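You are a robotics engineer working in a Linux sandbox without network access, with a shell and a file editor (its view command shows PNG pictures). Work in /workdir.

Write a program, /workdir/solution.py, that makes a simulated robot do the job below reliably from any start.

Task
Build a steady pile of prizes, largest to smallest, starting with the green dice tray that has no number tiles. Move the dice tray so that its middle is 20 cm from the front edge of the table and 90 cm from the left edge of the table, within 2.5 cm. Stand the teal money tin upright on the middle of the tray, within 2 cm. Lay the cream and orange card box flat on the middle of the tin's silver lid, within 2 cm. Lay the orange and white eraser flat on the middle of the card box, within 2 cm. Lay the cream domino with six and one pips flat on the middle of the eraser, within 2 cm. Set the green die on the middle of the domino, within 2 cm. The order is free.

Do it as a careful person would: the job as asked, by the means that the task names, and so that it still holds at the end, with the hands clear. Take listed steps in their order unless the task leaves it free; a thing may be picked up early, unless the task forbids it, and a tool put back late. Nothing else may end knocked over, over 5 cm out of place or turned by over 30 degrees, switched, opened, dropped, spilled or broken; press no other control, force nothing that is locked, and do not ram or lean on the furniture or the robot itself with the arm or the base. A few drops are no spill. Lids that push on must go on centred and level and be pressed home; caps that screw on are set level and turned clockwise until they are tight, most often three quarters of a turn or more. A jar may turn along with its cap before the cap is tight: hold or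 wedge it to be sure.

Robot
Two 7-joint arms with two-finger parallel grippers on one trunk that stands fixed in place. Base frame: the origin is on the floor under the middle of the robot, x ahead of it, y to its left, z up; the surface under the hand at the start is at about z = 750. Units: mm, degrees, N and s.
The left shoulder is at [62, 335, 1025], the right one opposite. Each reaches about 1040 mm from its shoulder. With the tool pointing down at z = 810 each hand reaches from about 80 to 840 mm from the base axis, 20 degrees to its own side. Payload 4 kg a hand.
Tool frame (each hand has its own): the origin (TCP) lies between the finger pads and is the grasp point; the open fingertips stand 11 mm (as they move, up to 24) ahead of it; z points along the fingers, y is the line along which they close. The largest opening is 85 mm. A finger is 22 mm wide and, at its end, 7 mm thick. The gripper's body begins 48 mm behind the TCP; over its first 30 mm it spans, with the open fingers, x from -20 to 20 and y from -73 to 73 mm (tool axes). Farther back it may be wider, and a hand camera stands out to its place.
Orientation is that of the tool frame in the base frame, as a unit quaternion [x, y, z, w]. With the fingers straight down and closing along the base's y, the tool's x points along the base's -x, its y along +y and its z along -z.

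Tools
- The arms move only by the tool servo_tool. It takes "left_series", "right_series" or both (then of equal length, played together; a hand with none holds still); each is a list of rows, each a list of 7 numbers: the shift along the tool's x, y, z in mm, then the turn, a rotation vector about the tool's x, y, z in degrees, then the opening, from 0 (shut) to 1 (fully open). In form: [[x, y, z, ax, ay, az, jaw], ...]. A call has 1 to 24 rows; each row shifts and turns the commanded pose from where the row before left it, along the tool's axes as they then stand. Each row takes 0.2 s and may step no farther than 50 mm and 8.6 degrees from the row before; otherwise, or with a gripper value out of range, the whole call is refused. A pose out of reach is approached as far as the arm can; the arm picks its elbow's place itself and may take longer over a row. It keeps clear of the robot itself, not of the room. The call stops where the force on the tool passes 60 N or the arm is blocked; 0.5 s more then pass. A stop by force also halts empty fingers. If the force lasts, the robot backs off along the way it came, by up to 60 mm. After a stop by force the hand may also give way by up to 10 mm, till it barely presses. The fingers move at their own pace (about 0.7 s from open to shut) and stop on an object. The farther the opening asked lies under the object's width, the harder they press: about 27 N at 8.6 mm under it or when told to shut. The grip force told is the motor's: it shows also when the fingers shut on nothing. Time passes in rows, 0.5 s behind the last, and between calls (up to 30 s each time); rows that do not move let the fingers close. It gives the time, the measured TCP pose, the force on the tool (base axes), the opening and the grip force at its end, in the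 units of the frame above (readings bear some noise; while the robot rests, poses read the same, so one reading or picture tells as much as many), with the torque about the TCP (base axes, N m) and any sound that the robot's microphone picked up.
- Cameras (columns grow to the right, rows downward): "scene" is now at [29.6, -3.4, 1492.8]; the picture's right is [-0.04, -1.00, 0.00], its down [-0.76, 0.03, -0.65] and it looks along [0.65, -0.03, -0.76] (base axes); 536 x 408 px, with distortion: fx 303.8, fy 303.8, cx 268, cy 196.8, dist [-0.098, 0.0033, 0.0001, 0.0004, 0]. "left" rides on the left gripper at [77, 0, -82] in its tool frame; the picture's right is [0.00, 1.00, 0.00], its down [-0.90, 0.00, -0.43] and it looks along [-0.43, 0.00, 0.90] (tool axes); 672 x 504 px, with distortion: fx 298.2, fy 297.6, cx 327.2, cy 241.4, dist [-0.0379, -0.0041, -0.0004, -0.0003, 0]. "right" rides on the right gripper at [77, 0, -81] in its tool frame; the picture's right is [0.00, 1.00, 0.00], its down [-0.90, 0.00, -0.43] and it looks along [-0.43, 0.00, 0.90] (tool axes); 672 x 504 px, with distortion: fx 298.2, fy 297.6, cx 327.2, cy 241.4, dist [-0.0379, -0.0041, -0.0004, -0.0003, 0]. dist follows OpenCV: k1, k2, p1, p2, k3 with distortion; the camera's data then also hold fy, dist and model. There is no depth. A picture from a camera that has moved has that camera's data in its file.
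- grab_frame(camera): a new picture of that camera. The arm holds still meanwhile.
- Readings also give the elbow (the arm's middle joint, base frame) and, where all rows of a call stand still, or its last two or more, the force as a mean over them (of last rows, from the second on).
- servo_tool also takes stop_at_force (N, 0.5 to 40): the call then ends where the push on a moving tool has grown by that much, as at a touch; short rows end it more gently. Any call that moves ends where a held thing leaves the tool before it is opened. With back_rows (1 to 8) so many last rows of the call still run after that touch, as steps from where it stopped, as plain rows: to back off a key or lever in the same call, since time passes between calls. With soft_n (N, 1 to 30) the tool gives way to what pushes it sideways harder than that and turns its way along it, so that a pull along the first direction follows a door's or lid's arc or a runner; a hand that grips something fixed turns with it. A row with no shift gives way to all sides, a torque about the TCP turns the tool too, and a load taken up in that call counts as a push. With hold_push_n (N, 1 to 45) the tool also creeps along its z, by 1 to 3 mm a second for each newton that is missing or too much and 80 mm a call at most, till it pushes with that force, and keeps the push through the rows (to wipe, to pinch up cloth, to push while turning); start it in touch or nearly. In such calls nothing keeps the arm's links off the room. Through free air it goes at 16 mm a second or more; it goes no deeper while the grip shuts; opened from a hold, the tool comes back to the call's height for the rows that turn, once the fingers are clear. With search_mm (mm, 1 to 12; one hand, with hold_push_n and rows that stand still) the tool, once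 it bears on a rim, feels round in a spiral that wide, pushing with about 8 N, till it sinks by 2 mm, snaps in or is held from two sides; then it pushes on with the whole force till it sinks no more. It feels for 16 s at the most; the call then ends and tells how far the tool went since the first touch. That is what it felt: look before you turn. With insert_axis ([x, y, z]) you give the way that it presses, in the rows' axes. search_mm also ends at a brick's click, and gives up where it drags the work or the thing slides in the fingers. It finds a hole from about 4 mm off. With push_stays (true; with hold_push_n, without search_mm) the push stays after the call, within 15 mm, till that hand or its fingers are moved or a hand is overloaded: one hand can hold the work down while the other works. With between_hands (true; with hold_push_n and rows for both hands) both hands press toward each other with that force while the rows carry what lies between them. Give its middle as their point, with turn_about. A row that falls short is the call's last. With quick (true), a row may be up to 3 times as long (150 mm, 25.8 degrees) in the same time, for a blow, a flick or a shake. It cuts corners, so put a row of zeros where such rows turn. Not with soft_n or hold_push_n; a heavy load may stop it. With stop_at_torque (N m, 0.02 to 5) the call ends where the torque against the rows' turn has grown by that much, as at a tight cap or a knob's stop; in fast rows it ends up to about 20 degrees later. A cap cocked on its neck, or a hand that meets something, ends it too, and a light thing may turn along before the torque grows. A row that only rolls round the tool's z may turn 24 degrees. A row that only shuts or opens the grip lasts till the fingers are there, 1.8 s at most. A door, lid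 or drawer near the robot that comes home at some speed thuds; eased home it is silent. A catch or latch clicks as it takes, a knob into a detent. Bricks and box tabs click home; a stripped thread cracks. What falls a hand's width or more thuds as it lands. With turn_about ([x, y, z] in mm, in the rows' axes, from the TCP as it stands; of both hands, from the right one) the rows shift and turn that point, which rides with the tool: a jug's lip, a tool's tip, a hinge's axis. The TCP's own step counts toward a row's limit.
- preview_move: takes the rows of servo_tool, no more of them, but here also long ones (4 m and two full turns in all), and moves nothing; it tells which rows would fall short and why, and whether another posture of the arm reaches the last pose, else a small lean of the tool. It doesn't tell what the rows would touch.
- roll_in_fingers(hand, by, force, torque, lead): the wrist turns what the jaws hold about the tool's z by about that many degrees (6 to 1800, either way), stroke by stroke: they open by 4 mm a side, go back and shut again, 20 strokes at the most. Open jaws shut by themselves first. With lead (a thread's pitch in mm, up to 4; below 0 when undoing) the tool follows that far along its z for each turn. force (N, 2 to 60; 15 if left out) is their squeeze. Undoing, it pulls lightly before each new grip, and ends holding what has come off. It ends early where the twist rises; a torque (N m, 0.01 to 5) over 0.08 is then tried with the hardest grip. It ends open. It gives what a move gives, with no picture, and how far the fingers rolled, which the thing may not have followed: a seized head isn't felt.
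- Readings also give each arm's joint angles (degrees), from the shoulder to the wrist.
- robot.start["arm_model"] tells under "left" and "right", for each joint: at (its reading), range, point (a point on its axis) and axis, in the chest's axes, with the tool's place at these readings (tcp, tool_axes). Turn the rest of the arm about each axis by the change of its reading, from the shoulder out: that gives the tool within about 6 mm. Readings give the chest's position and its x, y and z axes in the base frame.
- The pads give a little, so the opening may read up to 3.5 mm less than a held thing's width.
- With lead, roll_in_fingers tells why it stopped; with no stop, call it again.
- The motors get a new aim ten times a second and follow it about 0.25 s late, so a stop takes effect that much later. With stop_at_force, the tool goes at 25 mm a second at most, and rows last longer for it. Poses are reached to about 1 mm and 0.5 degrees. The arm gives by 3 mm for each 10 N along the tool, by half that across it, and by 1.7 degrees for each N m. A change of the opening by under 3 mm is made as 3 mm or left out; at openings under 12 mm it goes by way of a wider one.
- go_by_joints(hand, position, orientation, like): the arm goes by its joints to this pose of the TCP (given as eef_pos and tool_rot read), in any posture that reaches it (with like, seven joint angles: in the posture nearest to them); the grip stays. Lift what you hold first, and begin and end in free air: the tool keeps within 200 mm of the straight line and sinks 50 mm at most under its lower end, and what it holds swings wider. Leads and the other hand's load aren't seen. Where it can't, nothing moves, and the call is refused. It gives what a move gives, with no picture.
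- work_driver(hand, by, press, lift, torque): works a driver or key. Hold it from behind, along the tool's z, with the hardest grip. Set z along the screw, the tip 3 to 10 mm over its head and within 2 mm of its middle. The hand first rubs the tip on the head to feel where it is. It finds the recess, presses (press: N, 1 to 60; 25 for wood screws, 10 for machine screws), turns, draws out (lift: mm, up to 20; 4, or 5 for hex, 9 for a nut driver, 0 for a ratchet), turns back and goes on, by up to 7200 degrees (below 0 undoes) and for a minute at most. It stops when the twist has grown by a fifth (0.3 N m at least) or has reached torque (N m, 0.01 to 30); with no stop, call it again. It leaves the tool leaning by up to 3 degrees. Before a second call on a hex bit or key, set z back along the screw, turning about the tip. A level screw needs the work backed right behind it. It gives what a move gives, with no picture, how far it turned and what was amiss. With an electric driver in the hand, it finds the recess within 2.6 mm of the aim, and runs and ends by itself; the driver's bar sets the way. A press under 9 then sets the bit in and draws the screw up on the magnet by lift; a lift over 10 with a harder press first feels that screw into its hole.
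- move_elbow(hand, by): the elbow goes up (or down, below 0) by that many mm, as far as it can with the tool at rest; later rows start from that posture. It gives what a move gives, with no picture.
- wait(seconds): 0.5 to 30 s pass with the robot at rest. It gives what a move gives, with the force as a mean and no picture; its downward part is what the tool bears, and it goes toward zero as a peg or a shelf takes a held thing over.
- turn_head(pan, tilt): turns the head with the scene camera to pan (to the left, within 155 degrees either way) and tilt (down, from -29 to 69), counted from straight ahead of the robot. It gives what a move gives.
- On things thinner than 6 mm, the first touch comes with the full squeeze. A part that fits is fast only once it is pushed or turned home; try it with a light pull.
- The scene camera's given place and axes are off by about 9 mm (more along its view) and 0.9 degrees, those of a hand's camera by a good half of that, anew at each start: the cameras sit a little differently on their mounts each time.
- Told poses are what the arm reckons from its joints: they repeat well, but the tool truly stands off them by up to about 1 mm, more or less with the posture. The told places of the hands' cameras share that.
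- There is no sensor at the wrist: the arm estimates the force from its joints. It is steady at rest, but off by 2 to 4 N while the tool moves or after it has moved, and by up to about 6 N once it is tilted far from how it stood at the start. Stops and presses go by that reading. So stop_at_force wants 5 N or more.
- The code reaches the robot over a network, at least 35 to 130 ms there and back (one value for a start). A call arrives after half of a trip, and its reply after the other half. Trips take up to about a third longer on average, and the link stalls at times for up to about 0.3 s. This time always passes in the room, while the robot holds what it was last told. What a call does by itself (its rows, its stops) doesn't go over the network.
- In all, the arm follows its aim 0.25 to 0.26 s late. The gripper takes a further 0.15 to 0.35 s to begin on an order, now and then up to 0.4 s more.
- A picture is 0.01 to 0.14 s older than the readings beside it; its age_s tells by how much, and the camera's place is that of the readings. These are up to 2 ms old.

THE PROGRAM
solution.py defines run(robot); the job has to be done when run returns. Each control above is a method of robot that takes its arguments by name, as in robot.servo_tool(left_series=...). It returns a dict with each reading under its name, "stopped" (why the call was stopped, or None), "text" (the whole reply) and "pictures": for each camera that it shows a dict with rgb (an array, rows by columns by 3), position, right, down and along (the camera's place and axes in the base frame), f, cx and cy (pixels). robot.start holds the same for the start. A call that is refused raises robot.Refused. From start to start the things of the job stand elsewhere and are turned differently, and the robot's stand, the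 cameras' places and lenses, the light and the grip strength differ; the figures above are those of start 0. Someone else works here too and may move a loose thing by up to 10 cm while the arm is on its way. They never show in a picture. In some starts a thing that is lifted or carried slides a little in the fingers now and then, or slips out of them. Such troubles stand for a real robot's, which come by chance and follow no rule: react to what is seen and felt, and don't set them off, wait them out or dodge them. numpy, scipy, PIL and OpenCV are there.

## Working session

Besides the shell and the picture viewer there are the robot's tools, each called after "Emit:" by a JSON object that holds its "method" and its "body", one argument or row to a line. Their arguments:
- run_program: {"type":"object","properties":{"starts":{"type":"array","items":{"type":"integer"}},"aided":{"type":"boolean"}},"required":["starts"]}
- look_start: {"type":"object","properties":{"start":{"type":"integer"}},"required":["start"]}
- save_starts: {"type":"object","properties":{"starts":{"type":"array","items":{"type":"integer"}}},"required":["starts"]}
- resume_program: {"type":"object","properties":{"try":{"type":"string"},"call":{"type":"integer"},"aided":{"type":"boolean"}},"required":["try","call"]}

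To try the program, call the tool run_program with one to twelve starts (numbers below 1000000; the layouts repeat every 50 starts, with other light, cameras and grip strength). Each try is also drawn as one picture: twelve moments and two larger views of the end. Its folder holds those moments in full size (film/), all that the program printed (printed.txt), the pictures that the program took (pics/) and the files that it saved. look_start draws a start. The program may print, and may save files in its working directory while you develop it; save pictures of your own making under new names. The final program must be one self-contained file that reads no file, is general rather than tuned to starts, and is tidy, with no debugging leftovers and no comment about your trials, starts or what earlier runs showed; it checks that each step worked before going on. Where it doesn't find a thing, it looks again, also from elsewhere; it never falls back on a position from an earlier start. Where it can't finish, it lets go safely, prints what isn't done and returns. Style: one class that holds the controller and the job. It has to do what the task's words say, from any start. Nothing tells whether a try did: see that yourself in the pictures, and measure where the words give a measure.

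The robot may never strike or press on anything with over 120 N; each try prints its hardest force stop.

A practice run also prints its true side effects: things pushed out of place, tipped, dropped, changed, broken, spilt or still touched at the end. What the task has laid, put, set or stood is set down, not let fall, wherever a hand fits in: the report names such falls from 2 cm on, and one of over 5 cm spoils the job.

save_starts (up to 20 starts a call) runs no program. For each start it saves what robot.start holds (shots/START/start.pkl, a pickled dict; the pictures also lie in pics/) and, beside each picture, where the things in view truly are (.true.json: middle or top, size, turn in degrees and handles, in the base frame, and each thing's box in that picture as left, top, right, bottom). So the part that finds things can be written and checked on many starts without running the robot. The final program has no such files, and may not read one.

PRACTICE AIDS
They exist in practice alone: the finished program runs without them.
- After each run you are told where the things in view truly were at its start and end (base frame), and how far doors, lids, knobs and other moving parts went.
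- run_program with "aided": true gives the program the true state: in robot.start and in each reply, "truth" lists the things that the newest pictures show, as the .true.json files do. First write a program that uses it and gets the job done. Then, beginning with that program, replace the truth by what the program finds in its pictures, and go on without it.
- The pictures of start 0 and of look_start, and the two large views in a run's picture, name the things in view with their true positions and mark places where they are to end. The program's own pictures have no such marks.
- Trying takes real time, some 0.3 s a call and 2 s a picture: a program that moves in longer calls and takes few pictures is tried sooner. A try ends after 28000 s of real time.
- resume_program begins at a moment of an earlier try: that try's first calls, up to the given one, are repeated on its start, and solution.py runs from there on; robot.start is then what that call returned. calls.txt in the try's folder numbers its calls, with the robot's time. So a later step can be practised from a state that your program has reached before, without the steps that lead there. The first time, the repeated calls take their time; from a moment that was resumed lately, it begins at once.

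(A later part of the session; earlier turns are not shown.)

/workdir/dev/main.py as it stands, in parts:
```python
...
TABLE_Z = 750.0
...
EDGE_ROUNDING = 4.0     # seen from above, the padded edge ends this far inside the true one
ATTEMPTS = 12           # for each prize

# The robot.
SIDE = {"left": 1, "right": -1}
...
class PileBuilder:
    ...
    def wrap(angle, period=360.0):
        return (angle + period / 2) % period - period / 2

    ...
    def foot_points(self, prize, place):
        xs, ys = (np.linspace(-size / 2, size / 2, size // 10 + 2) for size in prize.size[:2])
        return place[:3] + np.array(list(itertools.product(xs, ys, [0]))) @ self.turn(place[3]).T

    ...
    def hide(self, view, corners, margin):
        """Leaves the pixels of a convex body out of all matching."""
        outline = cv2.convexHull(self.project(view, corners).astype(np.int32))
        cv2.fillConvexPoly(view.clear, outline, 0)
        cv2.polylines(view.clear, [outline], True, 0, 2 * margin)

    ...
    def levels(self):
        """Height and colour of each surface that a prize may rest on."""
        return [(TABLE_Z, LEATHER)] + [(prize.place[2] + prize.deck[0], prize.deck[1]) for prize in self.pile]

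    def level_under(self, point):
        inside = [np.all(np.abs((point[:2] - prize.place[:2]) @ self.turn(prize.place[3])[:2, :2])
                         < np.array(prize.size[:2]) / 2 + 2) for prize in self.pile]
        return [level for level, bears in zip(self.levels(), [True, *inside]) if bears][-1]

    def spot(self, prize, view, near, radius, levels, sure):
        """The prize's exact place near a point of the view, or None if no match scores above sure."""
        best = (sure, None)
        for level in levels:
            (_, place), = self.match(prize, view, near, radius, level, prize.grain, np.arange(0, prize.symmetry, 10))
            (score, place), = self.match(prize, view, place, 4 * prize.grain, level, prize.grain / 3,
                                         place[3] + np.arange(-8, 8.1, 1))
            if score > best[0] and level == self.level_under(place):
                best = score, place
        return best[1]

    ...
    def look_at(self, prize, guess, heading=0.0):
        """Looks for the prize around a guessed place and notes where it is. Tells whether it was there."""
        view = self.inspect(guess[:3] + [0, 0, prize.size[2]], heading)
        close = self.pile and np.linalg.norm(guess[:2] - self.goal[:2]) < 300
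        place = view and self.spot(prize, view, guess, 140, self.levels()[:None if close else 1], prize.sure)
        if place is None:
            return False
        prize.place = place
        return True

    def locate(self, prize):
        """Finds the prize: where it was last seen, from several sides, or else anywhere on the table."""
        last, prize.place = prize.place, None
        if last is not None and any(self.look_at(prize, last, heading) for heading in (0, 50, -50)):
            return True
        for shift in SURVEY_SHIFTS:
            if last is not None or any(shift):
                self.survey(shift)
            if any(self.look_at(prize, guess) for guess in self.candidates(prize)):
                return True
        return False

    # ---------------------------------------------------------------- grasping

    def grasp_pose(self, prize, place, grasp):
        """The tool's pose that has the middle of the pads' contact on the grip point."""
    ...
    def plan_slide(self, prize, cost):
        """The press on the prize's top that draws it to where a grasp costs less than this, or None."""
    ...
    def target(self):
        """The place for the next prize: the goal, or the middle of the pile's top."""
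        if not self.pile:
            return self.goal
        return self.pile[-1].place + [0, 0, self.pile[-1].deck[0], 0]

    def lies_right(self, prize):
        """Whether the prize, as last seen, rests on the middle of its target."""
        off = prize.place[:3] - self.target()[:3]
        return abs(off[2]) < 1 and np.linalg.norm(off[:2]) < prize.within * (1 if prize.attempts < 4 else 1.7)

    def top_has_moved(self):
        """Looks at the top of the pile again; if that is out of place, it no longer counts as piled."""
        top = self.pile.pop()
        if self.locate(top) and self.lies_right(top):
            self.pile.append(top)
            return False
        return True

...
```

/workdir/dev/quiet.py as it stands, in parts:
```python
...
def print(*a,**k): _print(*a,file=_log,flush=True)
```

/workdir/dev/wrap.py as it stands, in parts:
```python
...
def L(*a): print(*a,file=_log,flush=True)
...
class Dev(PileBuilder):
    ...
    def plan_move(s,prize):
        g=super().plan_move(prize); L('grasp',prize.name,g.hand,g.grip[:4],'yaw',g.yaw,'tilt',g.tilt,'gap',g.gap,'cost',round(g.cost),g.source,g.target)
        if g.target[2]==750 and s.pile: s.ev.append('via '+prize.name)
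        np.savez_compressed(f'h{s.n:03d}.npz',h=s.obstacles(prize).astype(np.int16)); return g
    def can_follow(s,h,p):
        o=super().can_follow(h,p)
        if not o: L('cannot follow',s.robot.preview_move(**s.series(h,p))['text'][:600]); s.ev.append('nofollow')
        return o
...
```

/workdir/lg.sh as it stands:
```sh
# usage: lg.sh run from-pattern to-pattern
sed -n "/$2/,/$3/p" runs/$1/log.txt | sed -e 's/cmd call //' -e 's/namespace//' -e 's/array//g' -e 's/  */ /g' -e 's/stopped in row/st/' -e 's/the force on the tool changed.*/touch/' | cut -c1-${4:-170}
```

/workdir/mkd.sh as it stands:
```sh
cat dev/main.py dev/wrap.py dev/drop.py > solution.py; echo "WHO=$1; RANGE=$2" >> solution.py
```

```bash
cd /workdir; python3 - <<'EOF'
s=open('dev/main.py').read()
def rep(a,b,new):
    global s
    i=s.index(a); j=s.index(b,i); s=s[:i]+new+s[j:]
def sub(a,b):
    global s
    assert s.count(a)==1,(a,s.count(a)); s=s.replace(a,b)
sub('''        prize.place = place
        return True

    def locate''','''        prize.place = place
        if place[2] > TABLE_Z:
            self.follow_tray(view, prize)
        return True

    def follow_tray(self, view, prize):
        """Finds the tray under the pile and this prize. If it has shifted, so has the pile."""
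        for load in [*self.pile[1:], prize]:
            foot = self.foot_points(load, load.place)
            self.hide(view, np.vstack([foot, foot + [0, 0, load.size[2]]]), 3)
        tray = self.pile[0]
        place = self.spot(tray, view, tray.place, 110, self.levels()[:1], tray.sure)
        if place is not None and np.linalg.norm(place[:2] - tray.place[:2]) > 7:
            shift = (place - tray.place) * [1, 1, 0, 0]
            for piled in self.pile:
                piled.place = piled.place + shift

    def locate''')
sub("if score > best[0] and level == self.level_under(place):","if score > best[0] and (prize in self.pile or level == self.level_under(place)):")
rep("    def lies_right(","    def top_has_moved",'''    def lies_right(self, prize):
        """Whether the prize, as last seen, rests on the middle of its target, and the tray is at the goal."""
        if any(np.linalg.norm(tray.place[:2] - self.goal[:2]) > LENIENT * tray.within for tray in self.pile[:1]):
            return False
        off = prize.place[:3] - self.target()[:3]
        return abs(off[2]) < 1 and np.linalg.norm(off[:2]) < prize.within * (1 if prize.attempts < 5 else LENIENT)

''')
sub("ATTEMPTS = 12           # for each prize\n","ATTEMPTS = 12           # for each prize\nLENIENT = 1.6           # widens a prize's tolerance once setting it again would be a bother\n")
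open('dev/main.py','w').write(s)

s=open('dev/wrap.py').read()
sub("    def can_follow(s,h,p):",'''    def plan_slide(s,prize,c):
        g=super().plan_slide(prize,c); L('slide',prize.name,round(c),g and (g.hand,g.yaw,g.tilt,round(g.risk),g.source,g.target)); s.ev.append(('slide ' if g else 'noslide ')+prize.name); return g
    def set_aside(s,prize):
        L('aside',prize.name); s.ev.append('aside '+prize.name); return super().set_aside(prize)
    def can_follow(s,h,p):''')
sub("'cost',round(g.cost),","'cost',round(g.cost),'risk',round(g.risk),")
open('dev/wrap.py','w').write(s)
EOF
grep -n "prize in self.pile" dev/main.py; python3 - <<'EOF'
from types import SimpleNamespace as N
import numpy as np
a=N(name='a',p=np.zeros(3)); b=N(name='b',p=np.ones(3))
print(a in [b], a in [b,a])
EOF
sh mkd.sh "('eraser','domino','green die')" "(55,115)"; python3 -c "import solution"; rm -f log.txt
```

```text
586:        return [(TABLE_Z, LEATHER)] + [(prize.place[2] + prize.deck[0], prize.deck[1]) for prize in self.pile]
590:                         < np.array(prize.size[:2]) / 2 + 2) for prize in self.pile]
600:            if score > best[0] and (prize in self.pile or level == self.level_under(place)):
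False True
```

Emit:
{"method": "run_program", "body": {
  "starts": [200,217,220,223],
  "aided": true
}}

```text
start 200: the program ran to its end; ended at 839 s after 499 calls; force stops 0; side effects: money tin tipped; picture: runs/020_start200/film.png
truly, at the start (base frame, mm): dice tray middle [601.0, 150.0, 769.0], turned -90.0 degrees; table front top [565.0, -50.0, 750.0], turned -90.0 degrees; money tin middle [570.0, -272.0, 793.0], turned -90.0 degrees; dice tray top [601.0, 150.0, 756.0], turned -92.0 degrees; card box middle [719.0, -416.0, 760.0], turned -90.0 degrees; money tin lid middle [570.0, -272.0, 835.0], turned -90.0 degrees; eraser middle [866.0, -177.0, 756.0], turned -90.0 degrees; domino middle [786.0, 320.0, 754.0], turned -90.0 degrees; green die middle [967.0, -263.0, 758.0], turned 16.0 degrees; card box tongue middle [668.0, -416.0, 769.0], turned to -7.1 degrees (shut 0.0, open 95.0); card box left tab middle [673.0, -388.0, 760.0], turned to 80.0 degrees (shut 90.0, open 95.0); dice tower middle [630.0, -710.0, 865.0], turned -90.0 degrees; paper drawer middle [628.0, -600.0, 643.0], slid to 0.0 (shut 0.0, open 300.0)
truly, at the end (base frame, mm): dice tray middle [616.0, -50.0, 769.0], turned -90.0 degrees; table front top [565.0, -50.0, 750.0], turned -90.0 degrees; money tin middle [635.0, 7.0, 820.0], turned -76.0 degrees; dice tray top [616.0, -50.0, 756.0], turned -92.0 degrees; card box middle [630.0, 215.0, 760.0], turned -90.0 degrees; money tin lid middle [626.0, 44.0, 839.0], turned -76.0 degrees; eraser middle [655.0, -291.0, 756.0], turned -90.0 degrees; domino middle [786.0, 320.0, 754.0], turned -90.0 degrees
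truly, parts that move: card box tongue turns from 0 (shut) to 95 (open) degrees: -7.1 at the start, -7.1 to -5.4 on the way, -5.4 at the end; card box left tab turns from 90 (shut) to 95 (open) degrees: 80 at the start, 80 to 80 on the way, 80 at the end; paper drawer slides from 0 (shut) to 300 (open) mm: 0 at the start, 0 to 0 on the way, 0 at the end; card box flap turns from 0 (shut) to 90 (open) degrees: 38.8 at the start, 38.8 to 40.2 on the way, 40.2 at the end; folded card leaf turns from -50 (shut) to 120 (open) degrees: 0.6 at the start, 0.6 to 0.6 on the way, 0.6 at the end; dice drawer slides from 0 (shut) to 300 (open) mm: 0 at the start, 0 to 0 on the way, 0 at the end; card box right tab turns from 90 (shut) to 95 (open) degrees: 80 at the start, 80 to 80 on the way, 80 at the end; number nine tile turns from 0 (shut) to 118 (open) degrees: -0 at the start, -0 to -0 on the way, -0 at the end
Stopped: the money tin was not found. Not piled up: money tin, card box, eraser, domino, green die.
heard:thud; DROP eraser 71 at [ 64. -28.  12.] tilt 0; transferfail eraser; slide eraser; miss dice tray v35; via eraser; off card box; off card box; via card box; miss money tin v46; miss money tin v47; miss money tin v48; miss money tin v61; miss money tin v62; miss money tin v63; miss money tin v76; miss money tin v77; miss money tin v78; miss money tin v91; miss money tin v92; miss money tin v93; miss money tin v94; miss money tin v95; miss money tin v96; miss money tin v109; miss money tin v110; miss money tin v111; miss money tin v124; miss money tin v125; miss money tin v126

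start 217: the program ran to its end; ended at 650 s after 372 calls; force stops 0; side effects: none; picture: runs/020_start217/film.png
truly, at the start (base frame, mm): dice tray middle [474.0, 218.0, 769.0], turned -90.0 degrees; table front top [515.0, 50.0, 750.0], turned -90.0 degrees; money tin middle [607.0, -188.0, 793.0], turned -90.0 degrees; dice tray top [474.0, 218.0, 756.0], turned -92.0 degrees; card box middle [907.0, -253.0, 760.0], turned -90.0 degrees; money tin lid middle [607.0, -188.0, 835.0], turned -90.0 degrees; eraser middle [842.0, -139.0, 756.0], turned -90.0 degrees; domino middle [692.0, 296.0, 754.0], turned -90.0 degrees; green die middle [909.0, -98.0, 758.0], turned -147.0 degrees; card box tongue middle [857.0, -253.0, 769.0], turned to -7.1 degrees (shut 0.0, open 95.0)
truly, at the end (base frame, mm): dice tray middle [567.0, 51.0, 769.0], turned -90.0 degrees; table front top [515.0, 50.0, 750.0], turned -90.0 degrees; money tin middle [567.0, 53.0, 799.0], turned -90.0 degrees; dice tray top [567.0, 51.0, 756.0], turned -92.0 degrees; card box middle [567.0, 53.0, 857.0], turned -90.0 degrees; money tin lid middle [567.0, 53.0, 841.0], turned -90.0 degrees; eraser middle [711.0, -166.0, 761.0], turned -92.0 degrees; domino middle [692.0, 296.0, 754.0], turned -90.0 degrees; dice tower middle [558.0, -631.0, 865.0], turned -92.0 degrees
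truly, parts that move: card box tongue turns from 0 (shut) to 95 (open) degrees: -7.1 at the start, -7.1 to -6.3 on the way, -6.3 at the end; dice cage turns from 0 (shut) to 180 (open) degrees: 0 at the start, 0 to 0 on the way, 0 at the end; paper drawer slides from 0 (shut) to 300 (open) mm: 0 at the start, 0 to 0 on the way, 0 at the end; card box flap turns from 0 (shut) to 90 (open) degrees: 38.8 at the start, 38.8 to 39.1 on the way, 39.1 at the end; number nine tile turns from 0 (shut) to 118 (open) degrees: -0 at the start, -0 to -0 on the way, -0 at the end; folded card leaf turns from -50 (shut) to 120 (open) degrees: 0.6 at the start, 0.6 to 0.6 on the way, 0.6 at the end; dice drawer slides from 0 (shut) to 300 (open) mm: 0 at the start, 0 to 0 on the way, 0 at the end; card box left tab turns from 90 (shut) to 95 (open) degrees: 80 at the start, 80 to 80 on the way, 80 at the end
Stopped: the eraser was not found. Not piled up: eraser, domino, green die.
DROP eraser 107 at [ 68. -61.  17.] tilt 90; transferfail eraser; miss eraser v33; miss eraser v34; miss dice tray v35; via eraser; miss eraser v39; miss eraser v40; miss eraser v41; miss eraser v54; miss eraser v55; miss eraser v56; miss eraser v69; miss eraser v70; miss eraser v71; miss eraser v84; miss eraser v85; miss eraser v86

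start 220: the program ran to its end; ended at 1080 s after 607 calls; force stops 0; side effects: green die was dropped, not set down; picture: runs/020_start220/film.png
truly, at the start (base frame, mm): dice tray middle [519.0, 235.0, 769.0], turned -90.0 degrees; table front top [465.0, 50.0, 750.0], turned -90.0 degrees; money tin middle [426.0, -202.0, 793.0], turned -90.0 degrees; dice tray top [519.0, 235.0, 756.0], turned -92.0 degrees; card box middle [871.0, -270.0, 760.0], turned -90.0 degrees; money tin lid middle [426.0, -202.0, 835.0], turned -90.0 degrees; eraser middle [723.0, 21.0, 756.0], turned -90.0 degrees; domino middle [677.0, 327.0, 754.0], turned -90.0 degrees; green die middle [733.0, -91.0, 758.0], turned -176.0 degrees; folded card leaf middle [801.0, 203.0, 764.0], turned to 0.6 degrees (shut -50.0, open 120.0); pen cap middle [800.0, 174.0, 756.0], turned 77.0 degrees; folded card middle [808.0, 201.0, 750.0], turned -104.0 degrees; black sketch pen middle [809.0, 231.0, 755.0], turned 77.0 degrees; blue die middle [811.0, 77.0, 759.0], turned -83.0 degrees; dice tower middle [530.0, -610.0, 865.0], turned -90.0 degrees; blue die middle [812.0, 58.0, 759.0], turned -86.0 degrees
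truly, at the end (base frame, mm): dice tray middle [518.0, 50.0, 769.0], turned -90.0 degrees; table front top [465.0, 50.0, 750.0], turned -90.0 degrees; money tin middle [531.0, 51.0, 799.0], turned -73.0 degrees; dice tray top [518.0, 50.0, 756.0], turned -92.0 degrees; card box middle [532.0, 51.0, 857.0], turned -74.0 degrees; money tin lid middle [531.0, 51.0, 841.0], turned -73.0 degrees; eraser middle [530.0, 55.0, 872.0], turned -74.0 degrees; domino middle [529.0, 54.0, 882.0], turned -73.0 degrees; green die middle [585.0, 9.0, 764.0], turned -120.0 degrees; dice tower middle [530.0, -610.0, 865.0], turned -90.0 degrees; score pad middle [450.0, -762.0, 754.0], turned -93.0 degrees
truly, parts that move: folded card leaf turns from -50 (shut) to 120 (open) degrees: 0.6 at the start, 0.6 to 0.6 on the way, 0.6 at the end; dice cage turns from 0 (shut) to 180 (open) degrees: 0 at the start, 0 to 0 on the way, 0 at the end; card box tongue turns from 0 (shut) to 95 (open) degrees: -7.1 at the start, -7.1 to -4.7 on the way, -4.7 at the end; card box flap turns from 0 (shut) to 90 (open) degrees: 38.8 at the start, 38.8 to 40.3 on the way, 40.3 at the end; card box left tab turns from 90 (shut) to 95 (open) degrees: 80 at the start, 80 to 80 on the way, 80 at the end; number nine tile turns from 0 (shut) to 118 (open) degrees: -0 at the start, -0 to -0 on the way, -0 at the end; number eight tile turns from 0 (shut) to 118 (open) degrees: -0 at the start, -0 to -0 on the way, -0 at the end; number seven tile turns from 0 (shut) to 118 (open) degrees: -0 at the start, -0 to -0 on the way, -0 at the end
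Stopped: the domino could not be set in its place. Not piled up: domino, green die.
DROP eraser 113 at [113. -18.   6.] tilt 0; transferfail eraser; STOP stopped in row 9 (left hand): the held thing left ; DROP domino 81 at [127. 219.   4.] tilt 0; transferfail domino; DROP green die 68 at [ 62. -33.  14.] tilt 90; transferfail green die; via green die; pickfail green die; slide green die; STOP stopped in row 5 (right hand): the held thing left; miss dice tray v60; via green die; pickfail green die; miss green die v61; miss dice tray v62; via green die; pickfail green die; miss green die v63; miss green die v64; miss green die v65; off domino; off domino; via domino; pickfail domino; off domino; via domino; miss domino v86; pickfail domino; off domino; via domino; pickfail domino; off domino; via domino; pickfail domino; off domino; via domino; miss domino v96; pickfail domino; off domino; via domino; pickfail domino; off domino; via domino; pickfail domino; off domino; via domino; pickfail domino; off domino; via domino; pickfail domino; off domino; via domino; pickfail domino; off domino

start 223: the program ran to its end; ended at 786 s after 425 calls; force stops 0; side effects: domino was dropped, not set down; picture: runs/020_start223/film.png
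truly, at the start (base frame, mm): dice tray middle [564.0, 297.0, 769.0], turned -90.0 degrees; table front top [465.0, 0.0, 750.0], turned -90.0 degrees; money tin middle [352.0, -301.0, 793.0], turned -90.0 degrees; dice tray top [564.0, 297.0, 756.0], turned -92.0 degrees; card box middle [594.0, -178.0, 760.0], turned -90.0 degrees; money tin lid middle [352.0, -301.0, 835.0], turned -90.0 degrees; eraser middle [741.0, 19.0, 756.0], turned -90.0 degrees; domino middle [872.0, 116.0, 754.0], turned -90.0 degrees; green die middle [730.0, -156.0, 758.0], turned 88.0 degrees; card box tongue middle [543.0, -178.0, 769.0], turned to -7.1 degrees (shut 0.0, open 95.0); card box flap middle [542.0, -178.0, 758.0], turned to 38.8 degrees (shut 0.0, open 90.0); card box left tab middle [548.0, -150.0, 760.0], turned to 80.0 degrees (shut 90.0, open 95.0); folded card leaf middle [801.0, 153.0, 764.0], turned to 0.6 degrees (shut -50.0, open 120.0); pen cap middle [800.0, 124.0, 756.0], turned 77.0 degrees; black sketch pen middle [809.0, 181.0, 755.0], turned 77.0 degrees; folded card middle [808.0, 151.0, 750.0], turned -104.0 degrees
truly, at the end (base frame, mm): dice tray middle [517.0, 1.0, 769.0], turned -90.0 degrees; table front top [465.0, 0.0, 750.0], turned -90.0 degrees; money tin middle [517.0, 1.0, 799.0], turned -89.0 degrees; dice tray top [517.0, 1.0, 756.0], turned -92.0 degrees; card box middle [516.0, 0.0, 857.0], turned -90.0 degrees; money tin lid middle [517.0, 1.0, 841.0], turned -89.0 degrees; eraser middle [515.0, 0.0, 872.0], turned -90.0 degrees; domino middle [599.0, 34.0, 768.0], turned -94.0 degrees; green die middle [730.0, -156.0, 758.0], turned 88.0 degrees; dice tower middle [530.0, -660.0, 865.0], turned -90.0 degrees; white die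 middle [635.0, 645.0, 758.0], turned -40.0 degrees
truly, parts that move: card box tongue turns from 0 (shut) to 95 (open) degrees: -7.1 at the start, -7.1 to -6.4 on the way, -6.4 at the end; card box flap turns from 0 (shut) to 90 (open) degrees: 38.8 at the start, 38.8 to 39.1 on the way, 39.1 at the end; card box left tab turns from 90 (shut) to 95 (open) degrees: 80 at the start, 80 to 80 on the way, 80 at the end; folded card leaf turns from -50 (shut) to 120 (open) degrees: 0.6 at the start, 0.6 to 0.6 on the way, 0.6 at the end; card box right tab turns from 90 (shut) to 95 (open) degrees: 80 at the start, 80 to 80 on the way, 80 at the end; dice cage turns from 0 (shut) to 180 (open) degrees: 0 at the start, 0 to 0 on the way, 0 at the end; number nine tile turns from 0 (shut) to 118 (open) degrees: -0 at the start, -0 to -0 on the way, -0 at the end; number eight tile turns from 0 (shut) to 118 (open) degrees: -0 at the start, -0 to -0 on the way, -0 at the end
Stopped: the domino was not found. Not piled up: domino, green die.
DROP eraser 107 at [111.   6.   6.] tilt 0; transferfail eraser; slide eraser; heard:thud; DROP domino 78 at [83. 33. 18.] tilt 90; transferfail domino; miss domino v47; miss domino v48; miss domino v49; miss domino v62; miss domino v63; miss domino v64; miss domino v77; miss domino v78; miss domino v79; miss domino v92; miss domino v93; miss domino v94
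```

```bash
cd /workdir; sh lg.sh 020_start200 'DROP eraser' 'v 47' 210 | sed -e 's/q \[[^]]*\]//' | grep -v ' 0 \[' | head -90
```

```text
DROP eraser 71 {'name': 'eraser', 'centre': [680.0, -77.0, 762.0], 'size': [62.0, 22.0, 12.0], 'yaw': -90.0, 'tilt': 0, 'foot_top_z': [756.0, 768.0]}
 right 1 [678.9 -82.5 906.8] F [3.7, 0.2, -0.4] gap 84.7 0.0  t 251.8 
 right 7 [678.8 -82.5 967.6] F [1.8, -0.4, -1.5] gap 84.7 0.1  t 253.8 
transfer eraser False
 right 2 [666.3 -82.9 999. ] F [3.7, 0.9, -0.8] gap 84.7 0.1  t 254.7 
 right 2 [629.2 -82.4 969.3] F [1.4, -0.2, 1.3] gap 84.7 0.1  t 257.8 
spot eraser v 33 [680.9 -76.5 756. 0. ] [(0.73, 750), (0.89, 756), (0.55, 846), (0.56, 866)] err [0.9 0.5 0. ] ([680.0, -77.0, 762.0], 0)
spot dice tray v 33 [617.3 -50.3 750. 0. ] [(0.68, 750)] err [1.3 0.7 0. ] ([616.0, -51.0, 769.0], 0)
slide eraser 211 ('right', 105, 50, 0, ([680.9, -76.5, 756. , 0. ]), ([ 653.4, -124.2, 756. , 0. ]))
 right 1 [629.1 -82.3 969.7] F [1.3, -0.4, 1.4] gap 84.7 0.0  t 269.2 
 right 2 [ 622.3 -82.4 1000.1] F [1.7, 0.4, -2.1] gap 84.7 0.1  t 270.2 
 right 7 [684.9 -88.5 854.2] F [4.2, -4.3, 5.2] gap 85.5 2.2  t 279.7 
spot eraser v 34 [680.2 -74.5 756. 0. ] [(0.91, 756)] err [0.2 2.5 0. ] ([680.0, -77.0, 762.0], 0)
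 right 1 [684.3 -87.4 851. ] F [2.4, -0.4, -0.4] gap 0.0 25.9  t 282.8 
 right 16 5 [684. -85.8 803.6] F [3.8, -0.5, -0.4] gap 0.0 25.8  t 286.6 
 right 13 5 [683.4 -86.2 791.9] F [1.9, 0.7, 1.0] gap 0.0 25.8  t 289.8 st 13 (right hand): touch
 right 20 [ 656. -131.5 791.9] F [4.4, 3.3, 7.0] gap 0.0 22.3  t 294.4 
 right 1 [ 656. -131.7 791.9] F [4.5, 3.2, 7.2] gap 0.0 21.9  t 295.2 
 right 7 [ 654.8 -133.9 846.3] F [2.9, -1.7, -2.5] gap 0.0 26.4  t 297.1 
 right 1 [ 654.8 -133.6 845.6] F [3.1, -1.4, -1.4] gap 85.1 0.1  t 298.6 
 right 7 [ 666.5 -262.9 1001.2] F [2.7, 0.7, -2.8] gap 85.1 0.0  t 300.6 
 right 2 [627.8 -74.7 969.8] F [2.3, 0.3, 2.5] gap 85.1 0.0  t 309.3 
spot eraser v 35 [ 654.9 -123.9 756. -4. ] [(0.71, 750), (0.87, 756), (0.53, 846), (0.57, 866)] err [0.9 1.1 1. ] ([654.0, -125.0, 762.0], 0)
spot dice tray v 35 None [(0.58, 750)] err None ([616.0, -51.0, 769.0], 0)
 right 1 [627.7 -74.7 969.9] F [2.3, 0.5, 2.6] gap 85.1 0.1  t 314.9 
 right 2 [620.5 -74.5 999.9] F [1.7, -0.7, -0.8] gap 85.1 0.1  t 315.9 
 right 6 [ 653.6 -135. 844.3] F [1.4, -0.1, 0.9] gap 85.1 0.0  t 324.0 
spot eraser v 36 [ 654.9 -123.2 756. 355. ] [(0.87, 756)] err [0.9 1.8 0. ] ([654.0, -125.0, 762.0], 0)
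 right 1 [ 653.9 -135.3 845.1] F [1.3, 0.0, 0.3] gap 46.2 0.1  t 327.1 
 right 8 8 [ 653.8 -134.7 804.2] F [1.9, -0.4, 1.9] gap 46.2 0.1  t 329.2 
spot eraser v 37 [ 654.9 -123.2 756. 355. ] [(0.86, 756)] err [0.9 1.8 0. ] ([654.0, -125.0, 762.0], 0)
 right 9 8 [ 654. -134.2 783.4] F [2.7, 0.4, 1.6] gap 46.2 0.1  t 333.2 
spot eraser v 38 [ 654.9 -123.2 756. -5. ] [(0.84, 756)] err [0.9 1.8 0. ] ([654.0, -125.0, 762.0], 0)
 right 1 [ 654. -134.4 783.6] F [3.1, 0.5, 1.9] gap 21.8 27.3  t 336.2 
pick eraser True
 right 16 [ 653.8 -135. 911.7] F [3.0, -0.8, -1.0] gap 21.8 27.6  t 340.0 
 right 13 [ 656.4 -301. 793.5] F [1.3, 2.2, 0.8] gap 21.8 26.8  t 343.1 
 right 19 5 [ 654.5 -300.6 777.1] F [2.4, -0.7, 2.2] gap 21.8 27.7  t 347.1 st 17 (right hand): touch
 right 1 [ 654.4 -300.6 777.1] F [2.4, -0.6, 1.7] gap 45.9 0.0  t 348.2 
 right 7 [ 655. -301. 837.6] F [1.6, -1.4, -3.1] gap 45.9 0.1  t 350.2 
transfer eraser True
 right 1 [ 655.1 -301. 836.7] F [1.8, -0.9, -2.0] gap 84.7 0.0  t 351.5 
 right 6 [ 654.6 -313.3 1000.3] F [1.8, -0.7, 0.3] gap 84.7 0.2  t 353.3 
 right 2 [ 601.5 -289.5 961.8] F [1.9, -0.8, 0.8] gap 84.7 0.2  t 360.6 
spot eraser v 39 [ 656.3 -290. 750. 0. ] [(0.92, 750), (0.64, 756), (0.46, 846), (0.46, 866)] err [1.3 1. 0. ] ([655.0, -291.0, 756.0], 0)
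lies eraser False [ 36.5 -238. -116. ]
 right 2 [ 592.8 -290.1 1000.1] F [3.8, -0.4, 1.2] gap 84.7 0.0  t 365.3 
spot card box v 40 [619.8 -22. 846. 8. ] [(0.4, 750), (0.44, 756), (0.69, 846)] err [0.8 1. 0. ] ([619.0, -23.0, 857.0], 0)
spot dice tray v 40 [617.3 -49. 750. 0. ] [(0.72, 750)] err [1.3 2. 0. ] ([616.0, -51.0, 769.0], 0)
lies card box False [ 0. 29.2 0. ]
spot card box v 41 [619.8 -22.8 846. 8. ] [(0.4, 750), (0.44, 756), (0.68, 846)] err [0.8 0.2 0. ] ([619.0, -23.0, 857.0], 0)
spot dice tray v 41 [617.3 -50.3 750. 0. ] [(0.72, 750)] err [1.3 0.7 0. ] ([616.0, -51.0, 769.0], 0)
lies card box False [ 0. 28.3 0. ]
 left 1 [ 400.2 479.6 1100.2] F [-1.2, -0.1, -0.5] gap 84.7 0.0  t 382.5 
 left 3 [620.6 -22.6 934.9] F [-0.6, 0.9, -2.0] gap 84.7 0.1  t 388.3 
spot card box v 42 [619. -24.5 846. 8. ] [(0.64, 846)] err [ 0. -1.5 0. ] ([619.0, -23.0, 857.0], 0)
 left 1 [620.3 -22.6 935.2] F [-0.3, 0.6, -1.5] gap 84.7 0.2  t 390.8 
 left 9 8 [618.7 -24.8 894.4] F [2.2, 0.4, 1.0] gap 84.7 0.0  t 393.2 
spot card box v 43 [619. -24.5 846. 8. ] [(0.65, 846)] err [ 0. -1.5 0. ] ([619.0, -23.0, 857.0], 0)
 left 12 8 [619. -24.5 864.6] F [-0.3, -0.5, 0.5] gap 84.7 0.0  t 397.9 
spot card box v 44 [619. -24.5 846. 8. ] [(0.67, 846)] err [ 0. -1.5 0. ] ([619.0, -23.0, 857.0], 0)
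 left 1 [619. -24.5 864.9] F [0.0, -0.4, 1.1] gap 66.2 8.7  t 401.4 
pick card box True
 left 3 [619. -24.9 883.3] F [0.1, 0.5, -2.6] gap 66.2 8.7  t 402.6 
 left 16 [629.3 215.3 787.3] F [0.4, 0.1, -1.2] gap 66.2 9.9  t 406.3 
 left 21 5 [629.8 215.1 767.9] F [1.4, -0.7, 0.9] gap 66.2 10.2  t 410.5 st 18 (left hand): touch
 left 1 [629.7 215.1 767.9] F [1.1, -0.3, 0.6] gap 85.1 0.1  t 411.7 
 left 7 [630.3 214.9 828.8] F [-1.6, 0.2, -1.2] gap 85.1 0.0  t 413.6 
transfer card box True
 left 6 [629.2 215.6 999.4] F [0.0, 0.3, -1.7] gap 85.1 0.1  t 415.4 
 left 1 [577.8 214.3 971.3] F [-0.3, 0.8, -0.2] gap 85.1 0.1  t 418.5 
spot card box v 45 [630.8 214.2 750. 0. ] [(0.86, 750), (0.5, 756), (0.41, 846)] err [ 0.8 -0.8 0. ] ([630.0, 215.0, 760.0], 0)
lies card box False [ 11. 265.3 -96. ]
 left 1 [570.5 215.1 999.9] F [-0.4, -0.1, -0.6] gap 85.1 0.0  t 422.3 
spot money tin v 46 None [(0.3, 750), (0.19, 756)] err None ([626.0, 44.0, 839.0], 64)
spot money tin v 47 None [(0.29, 750), (0.21, 756)] err None ([626.0, 44.0, 839.0], 64)
```

```bash
cd /workdir; cat > t21.py <<'EOF'
import sys,pickle,glob
r,name=sys.argv[1:3]; last=None
for f in sorted(glob.glob(f'runs/{r}/v*.pkl')):
    d=pickle.load(open(f,'rb')); t=d['T'].get(name)
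    if t:
        c=(t['centre'],t['yaw'],t['tilt'])
        if c!=last: print(f[-8:],c,'prev seen',pf if last else None)
        last=c; pf=f[-8:]
EOF
python3 t21.py 020_start217 'dice tower'; python3 t21.py 020_start200 'money tin';  python3 t21.py 020_start220 'money tin'; sh lg.sh 020_start217 'lies card box True' 'v 40' 210 | head -70
```

```text
v001.pkl ([580.0, -610.0, 865.0], -90.0, 0) prev seen None
v086.pkl ([558.0, -631.0, 865.0], -92.0, 0) prev seen v083.pkl
v001.pkl ([570.0, -272.0, 793.0], -90.0, 0) prev seen None
v022.pkl ([619.0, -52.0, 799.0], -90.0, 0) prev seen v021.pkl
v034.pkl ([618.0, -42.0, 799.0], -88.0, 0) prev seen v033.pkl
v035.pkl ([619.0, -23.0, 799.0], -82.0, 0) prev seen v034.pkl
v045.pkl ([635.0, 7.0, 820.0], -76.0, 64) prev seen v044.pkl
v001.pkl ([426.0, -202.0, 793.0], -90.0, 0) prev seen None
v022.pkl ([515.0, 53.0, 799.0], -90.0, 0) prev seen v021.pkl
v057.pkl ([516.0, 56.0, 799.0], -88.0, 0) prev seen v056.pkl
v060.pkl ([525.0, 73.0, 799.0], -77.0, 0) prev seen v059.pkl
v061.pkl ([528.0, 63.0, 799.0], -74.0, 0) prev seen v060.pkl
v063.pkl ([531.0, 51.0, 799.0], -73.0, 0) prev seen v062.pkl
lies card box True [ 0. -0.8 0. ]
cand eraser [([ 845.1, -137.9, 750. , 0. ]), ([857.1, 40.1, 750. , 165. ]), ([859.1, 100.1, 750. , 0. ])] 5.2
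 right 0 [ 762.1 -138.2 1000.1] F [-1.3, 0.8, 1.1] gap 85.3 0.0 q [ 19 48 4 45 3 68 -18] t 237.6 
 right 2 [ 774.1 -137.9 957.7] F [-1.7, -0.7, 0.9] gap 85.3 0.1 q [ 19 51 4 47 3 63 -17] t 238.7 
spot eraser v 28 [ 843.8 -139.3 750. 0. ] [(0.93, 750)] err [ 1.8 -0.3 0. ] ([842.0, -139.0, 756.0], 0)
grasp eraser right (0, 0, 0, 62) yaw 0 tilt 25 gap 85.0 cost 56 risk 0 [ 843.8 -139.3 750. 0. ] [568.2 52.5 866. 0. ]
 right 1 [ 774.4 -137.8 956.8] F [-1.2, -0.8, 0.8] gap 85.3 0.1 q [ 19 51 4 47 3 63 -17] t 241.9 
 right 2 [ 761.3 -137. 1000.2] F [-0.2, -0.5, -0.2] gap 85.3 0.0 q [ 20 48 4 46 3 68 -17] t 242.9 
 right 0 [ 777.2 -139.1 1000. ] F [-2.4, -0.4, 1.0] gap 85.3 0.1 q [ 18 46 0 50 8 60 -21] t 244.2 
 right 6 [ 841.5 -138.6 834.7] F [-1.3, 1.1, 2.9] gap 85.3 0.0 q [ 16 64 1 43 8 49 -20] t 246.0 
spot eraser v 29 [ 843.8 -139.3 750. 0. ] [(0.93, 750)] err [ 1.8 -0.3 0. ] ([842.0, -139.0, 756.0], 0)
 right 1 [ 841.2 -138.3 835.2] F [-1.8, 0.9, 1.7] gap 85.3 0.1 q [ 16 64 1 43 8 49 -20] t 248.7 
 right 8 8 [ 839.7 -139.3 794.7] F [-1.2, -0.5, 2.2] gap 85.3 0.0 q [ 16 66 1 46 8 44 -20] t 251.0 
spot eraser v 30 [ 843.8 -139.3 750. 0. ] [(0.93, 750)] err [ 1.8 -0.3 0. ] ([842.0, -139.0, 756.0], 0)
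 right 9 8 [ 839.9 -139.1 773.8] F [-0.2, 0.1, 1.0] gap 85.3 0.1 q [ 17 68 2 46 8 42 -22] t 255.1 
spot eraser v 31 [ 844.5 -139.3 750. -1. ] [(0.9, 750)] err [ 2.5 -0.3 -1. ] ([842.0, -139.0, 756.0], 0)
 right 1 [ 840. -139.1 774.2] F [-0.4, 0.3, 1.3] gap 61.9 20.0 q [ 17 68 2 46 8 42 -22] t 258.2 
pick eraser True
 right 3 [ 841. -139.4 791.2] F [-1.2, -0.1, -1.5] gap 61.9 20.5 q [ 17 67 2 45 8 44 -21] t 259.4 
 right 15 [652.9 -9.4 867.4] F [0.6, -1.0, 1.2] gap 61.9 20.2 q [ 41 46 11 78 10 36 -41] t 263.1 
 right 1 [653. -9.2 868.3] F [0.5, 1.0, -0.7] gap 72.0 0.0 q [ 41 45 11 78 10 36 -41] t 264.3 
 right 1 [653. -9.2 868.2] F [0.6, 1.0, -0.8] gap 51.8 0.1 q [ 41 45 11 78 10 36 -41] t 265.6 
DROP eraser 107 {'name': 'eraser', 'centre': [634.0, -8.0, 767.0], 'size': [62.0, 22.0, 12.0], 'yaw': -89.0, 'tilt': 90, 'foot_top_z': [756.0, 778.0]}
 right 1 [653. -9.2 868.2] F [0.5, 0.9, -0.6] gap 85.3 0.1 q [ 41 45 11 78 10 36 -41] t 268.4 
 right 7 [652.8 -9.2 927.8] F [-0.7, 0.6, -2.5] gap 85.3 0.1 q [ 40 41 10 74 9 44 -39] t 270.4 
transfer eraser False
 right 3 [ 625. -9.5 1000.1] F [1.1, 0.2, -0.7] gap 85.3 0.2 q [ 42 34 11 73 10 52 -39] t 271.7 
 right 0 [ 596.7 -9.2 1000.1] F [-0.3, 0.8, -1.3] gap 85.3 0.0 q [ 26 38 -18 65 23 68 -46] t 273.8 
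 right 2 [602.6 -9. 968.5] F [-1.0, 0.6, 1.3] gap 85.3 0.0 q [ 26 40 -18 67 23 64 -47] t 274.8 
spot eraser v 33 None [(0.47, 750), (0.66, 756), (0.48, 846), (0.55, 866)] err None ([634.0, -8.0, 767.0], 90)
 right 2 [ 595.8 -9.5 1000.2] F [-0.9, -0.6, 0.6] gap 85.3 0.1 q [ 26 38 -18 65 22 68 -46] t 278.9 
 right 0 [ 617.3 -55.2 1000. ] F [-0.2, -0.2, 1.4] gap 85.3 0.2 q [ 11 37 -23 67 9 64 19] t 283.0 
 right 2 [623. -49.9 968.8] F [-0.5, 0.3, 0.6] gap 85.3 0.0 q [ 12 39 -22 69 10 60 19] t 284.1 
spot eraser v 34 None [(0.47, 750), (0.66, 756), (0.52, 846), (0.56, 866)] err None ([634.0, -8.0, 767.0], 90)
 right 2 [ 617.8 -55. 1000.3] F [-0.7, -0.6, -1.1] gap 85.3 0.1 q [ 11 37 -23 67 9 64 19] t 288.8 
 right 0 [559.5 28.5 999.9] F [-0.4, -0.6, 0.2] gap 85.3 0.1 q [ 43 37 -8 68 30 69 -80] t 294.6 
 right 2 [575.4 21.9 957. ] F [0.1, -0.6, 0.7] gap 85.3 0.1 q [ 42 40 -7 71 31 63 -81] t 295.7 
spot eraser v 35 [635.8 -7.9 756. -1. ] [(0.49, 750), (0.66, 756), (0.58, 846), (0.7, 866)] err [ 1.8 0.1 -2. ] ([634.0, -8.0, 767.0], 90)
spot dice tray v 35 None [(0.6, 750)] err None ([567.0, 51.0, 769.0], 0)
grasp eraser right (0, 0, 0, 62) yaw 0 tilt -5 gap 76 cost 89 risk 7 [635.8 -7.9 756. -1. ] [ 705. -167.5 750. 0. ]
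 right 1 [575.2 21.9 956.9] F [0.1, -0.3, 0.1] gap 85.3 0.0 q [ 42 40 -7 71 31 63 -81] t 301.2 
 right 2 [559.3 28.2 999.3] F [0.8, -0.1, 1.0] gap 85.3 0.0 q [ 43 37 -8 68 30 69 -80] t 302.3 
 right 0 [611.4 -28. 999.2] F [-1.5, -0.2, 0.3] gap 85.3 0.0 q [ 28 54 3 30 -5 101 -28] t 305.8 
 right 6 [637.3 -7.8 840.1] F [-1.2, -0.7, 2.1] gap 85.3 0.1 q [ 29 63 3 38 -5 82 -28] t 307.6 
spot eraser v 36 [631.8 -7.9 756. 1. ] [(0.62, 756)] err [-2.2 0.1 0. ] ([634.0, -8.0, 767.0], 90)
 right 1 [637.3 -7.9 840.5] F [-1.2, -0.8, 2.0] gap 76.0 0.0 q [ 29 63 3 39 -5 82 -28] t 310.6 
 right 9 8 [632.2 -7.8 799.1] F [-0.5, -0.1, 0.8] gap 76.0 0.0 q [ 29 65 3 43 -5 77 -26] t 313.1 
spot eraser v 37 [628.4 -8.5 756. 3. ] [(0.6, 756)] err [-5.6 -0.5 2. ] ([634.0, -8.0, 767.0], 90)
 right 9 8 [629.8 -7.9 776. ] F [-0.7, -1.3, 2.6] gap 76.0 0.1 q [ 29 66 2 45 -5 74 -24] t 317.4 
spot eraser v 38 [625.1 -9.2 756. 2. ] [(0.64, 756)] err [-8.9 -1.2 1. ] ([634.0, -8.0, 767.0], 90)
 right 1 [629.8 -8. 776.6] F [-0.5, -1.3, 3.0] gap 61.9 20.6 q [ 29 66 2 45 -5 74 -24] t 320.5 
pick eraser True
 right 17 [629.6 -7.9 906. ] F [-0.5, -0.6, -1.2] gap 61.9 20.7 q [ 29 61 3 32 -4 92 -24] t 324.6 
 right 14 [ 706.5 -167.7 788.6] F [-1.4, 1.7, -1.0] gap 61.9 20.8 q [ 14 68 3 38 -4 79 -12] t 328.0 
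 right 20 5 [ 706.3 -166.8 770.2] F [-1.7, 0.3, 2.6] gap 61.9 20.2 q [ 14 69 3 39 -4 77 -12] t 332.3 st 18 (right hand): touch
 right 1 [ 706.3 -166.8 770.2] F [-1.5, 0.2, 1.9] gap 76.0 0.0 q [ 14 69 3 39 -4 77 -12] t 333.6 
 right 7 [ 706. -166.4 830.9] F [0.8, -0.6, -1.4] gap 76.0 0.0 q [ 14 66 3 35 -4 84 -13] t 335.7 
transfer eraser True
 right 1 [ 706. -166.4 830.7] F [0.9, -0.6, -1.6] gap 85.3 0.1 q [ 14 66 3 35 -4 84 -13] t 336.9 
 right 6 [ 670.3 -178.4 999.8] F [-2.3, -0.8, -0.8] gap 85.3 0.0 q [ 14 54 3 29 -4 102 -13] t 338.8 
 right 0 [ 643.5 -167. 1000.7] F [0.6, -0.8, 0.9] gap 85.3 0.0 q [ 6 34 -22 72 20 63 -30] t 341.6 
 right 2 [ 651.7 -168.1 961.3] F [-1.1, 0.4, 2.0] gap 85.3 0.2 q [ 6 37 -21 74 21 58 -30] t 342.6 
spot eraser v 39 None [(0.65, 750), (0.43, 756), (0.5, 846), (0.64, 866)] err None ([711.0, -166.0, 761.0], 90)
 right 2 [ 643.3 -167.9 1000.3] F [-1.4, 0.0, 0.4] gap 85.3 0.1 q [ 6 34 -21 72 20 63 -29] t 347.5 
 right 0 [ 665.5 -214.7 1000.1] F [-1.6, 1.1, 0.2] gap 85.3 0.0 q [ -4 38 -20 65 3 67 38] t 351.8 
 right 2 [ 671.2 -207.6 963.1] F [-1.9, -0.7, 1.5] gap 85.3 0.0 q [ -4 40 -20 68 3 62 39] t 352.9 
spot eraser v 40 None [(0.64, 750), (0.43, 756), (0.37, 846), (0.55, 866)] err None ([711.0, -166.0, 761.0], 90)
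```

```bash
cd /workdir && ls && ls runs | tail -20 && wc -l dev/main.py && cat mk.sh mkd.sh lg.sh
```

```text
cal.py
chk.py
col.py
dev
fing.py
fm.py
hm.py
lg.sh
mk.sh
mkd.sh
mont.py
mounts.pkl
o0.txt
o1.txt
pics
runs
shots
slips.py
solution.py
start0
t1.py
t10.py
t11.py
t12.py
t13.py
t14.py
t15.py
t16.py
t17.py
t18.py
t19.py
t2.py
t20.py
t21.py
t3.py
t4.py
t5.py
t6.py
t7.py
t8.py
t9.py
tab.py
tops.py
v
016_start152
016_start159
016_start164
016_start165
016_start167
016_start168
016_start169
016_start170
016_start171
016_start173
017_start200
017_start217
017_start220
017_start223
018_start173
019_start173
020_start200
020_start217
020_start220
020_start223
993 dev/main.py
cat dev/main.py dev/wrap.py > solution.py
cat dev/main.py dev/wrap.py dev/drop.py > solution.py; echo "WHO=$1; RANGE=$2" >> solution.py
# usage: lg.sh run from-pattern to-pattern
sed -n "/$2/,/$3/p" runs/$1/log.txt | sed -e 's/cmd call //' -e 's/namespace//' -e 's/array//g' -e 's/  */ /g' -e 's/stopped in row/st/' -e 's/the force on the tool changed.*/touch/' | cut -c1-${4:-170}
```

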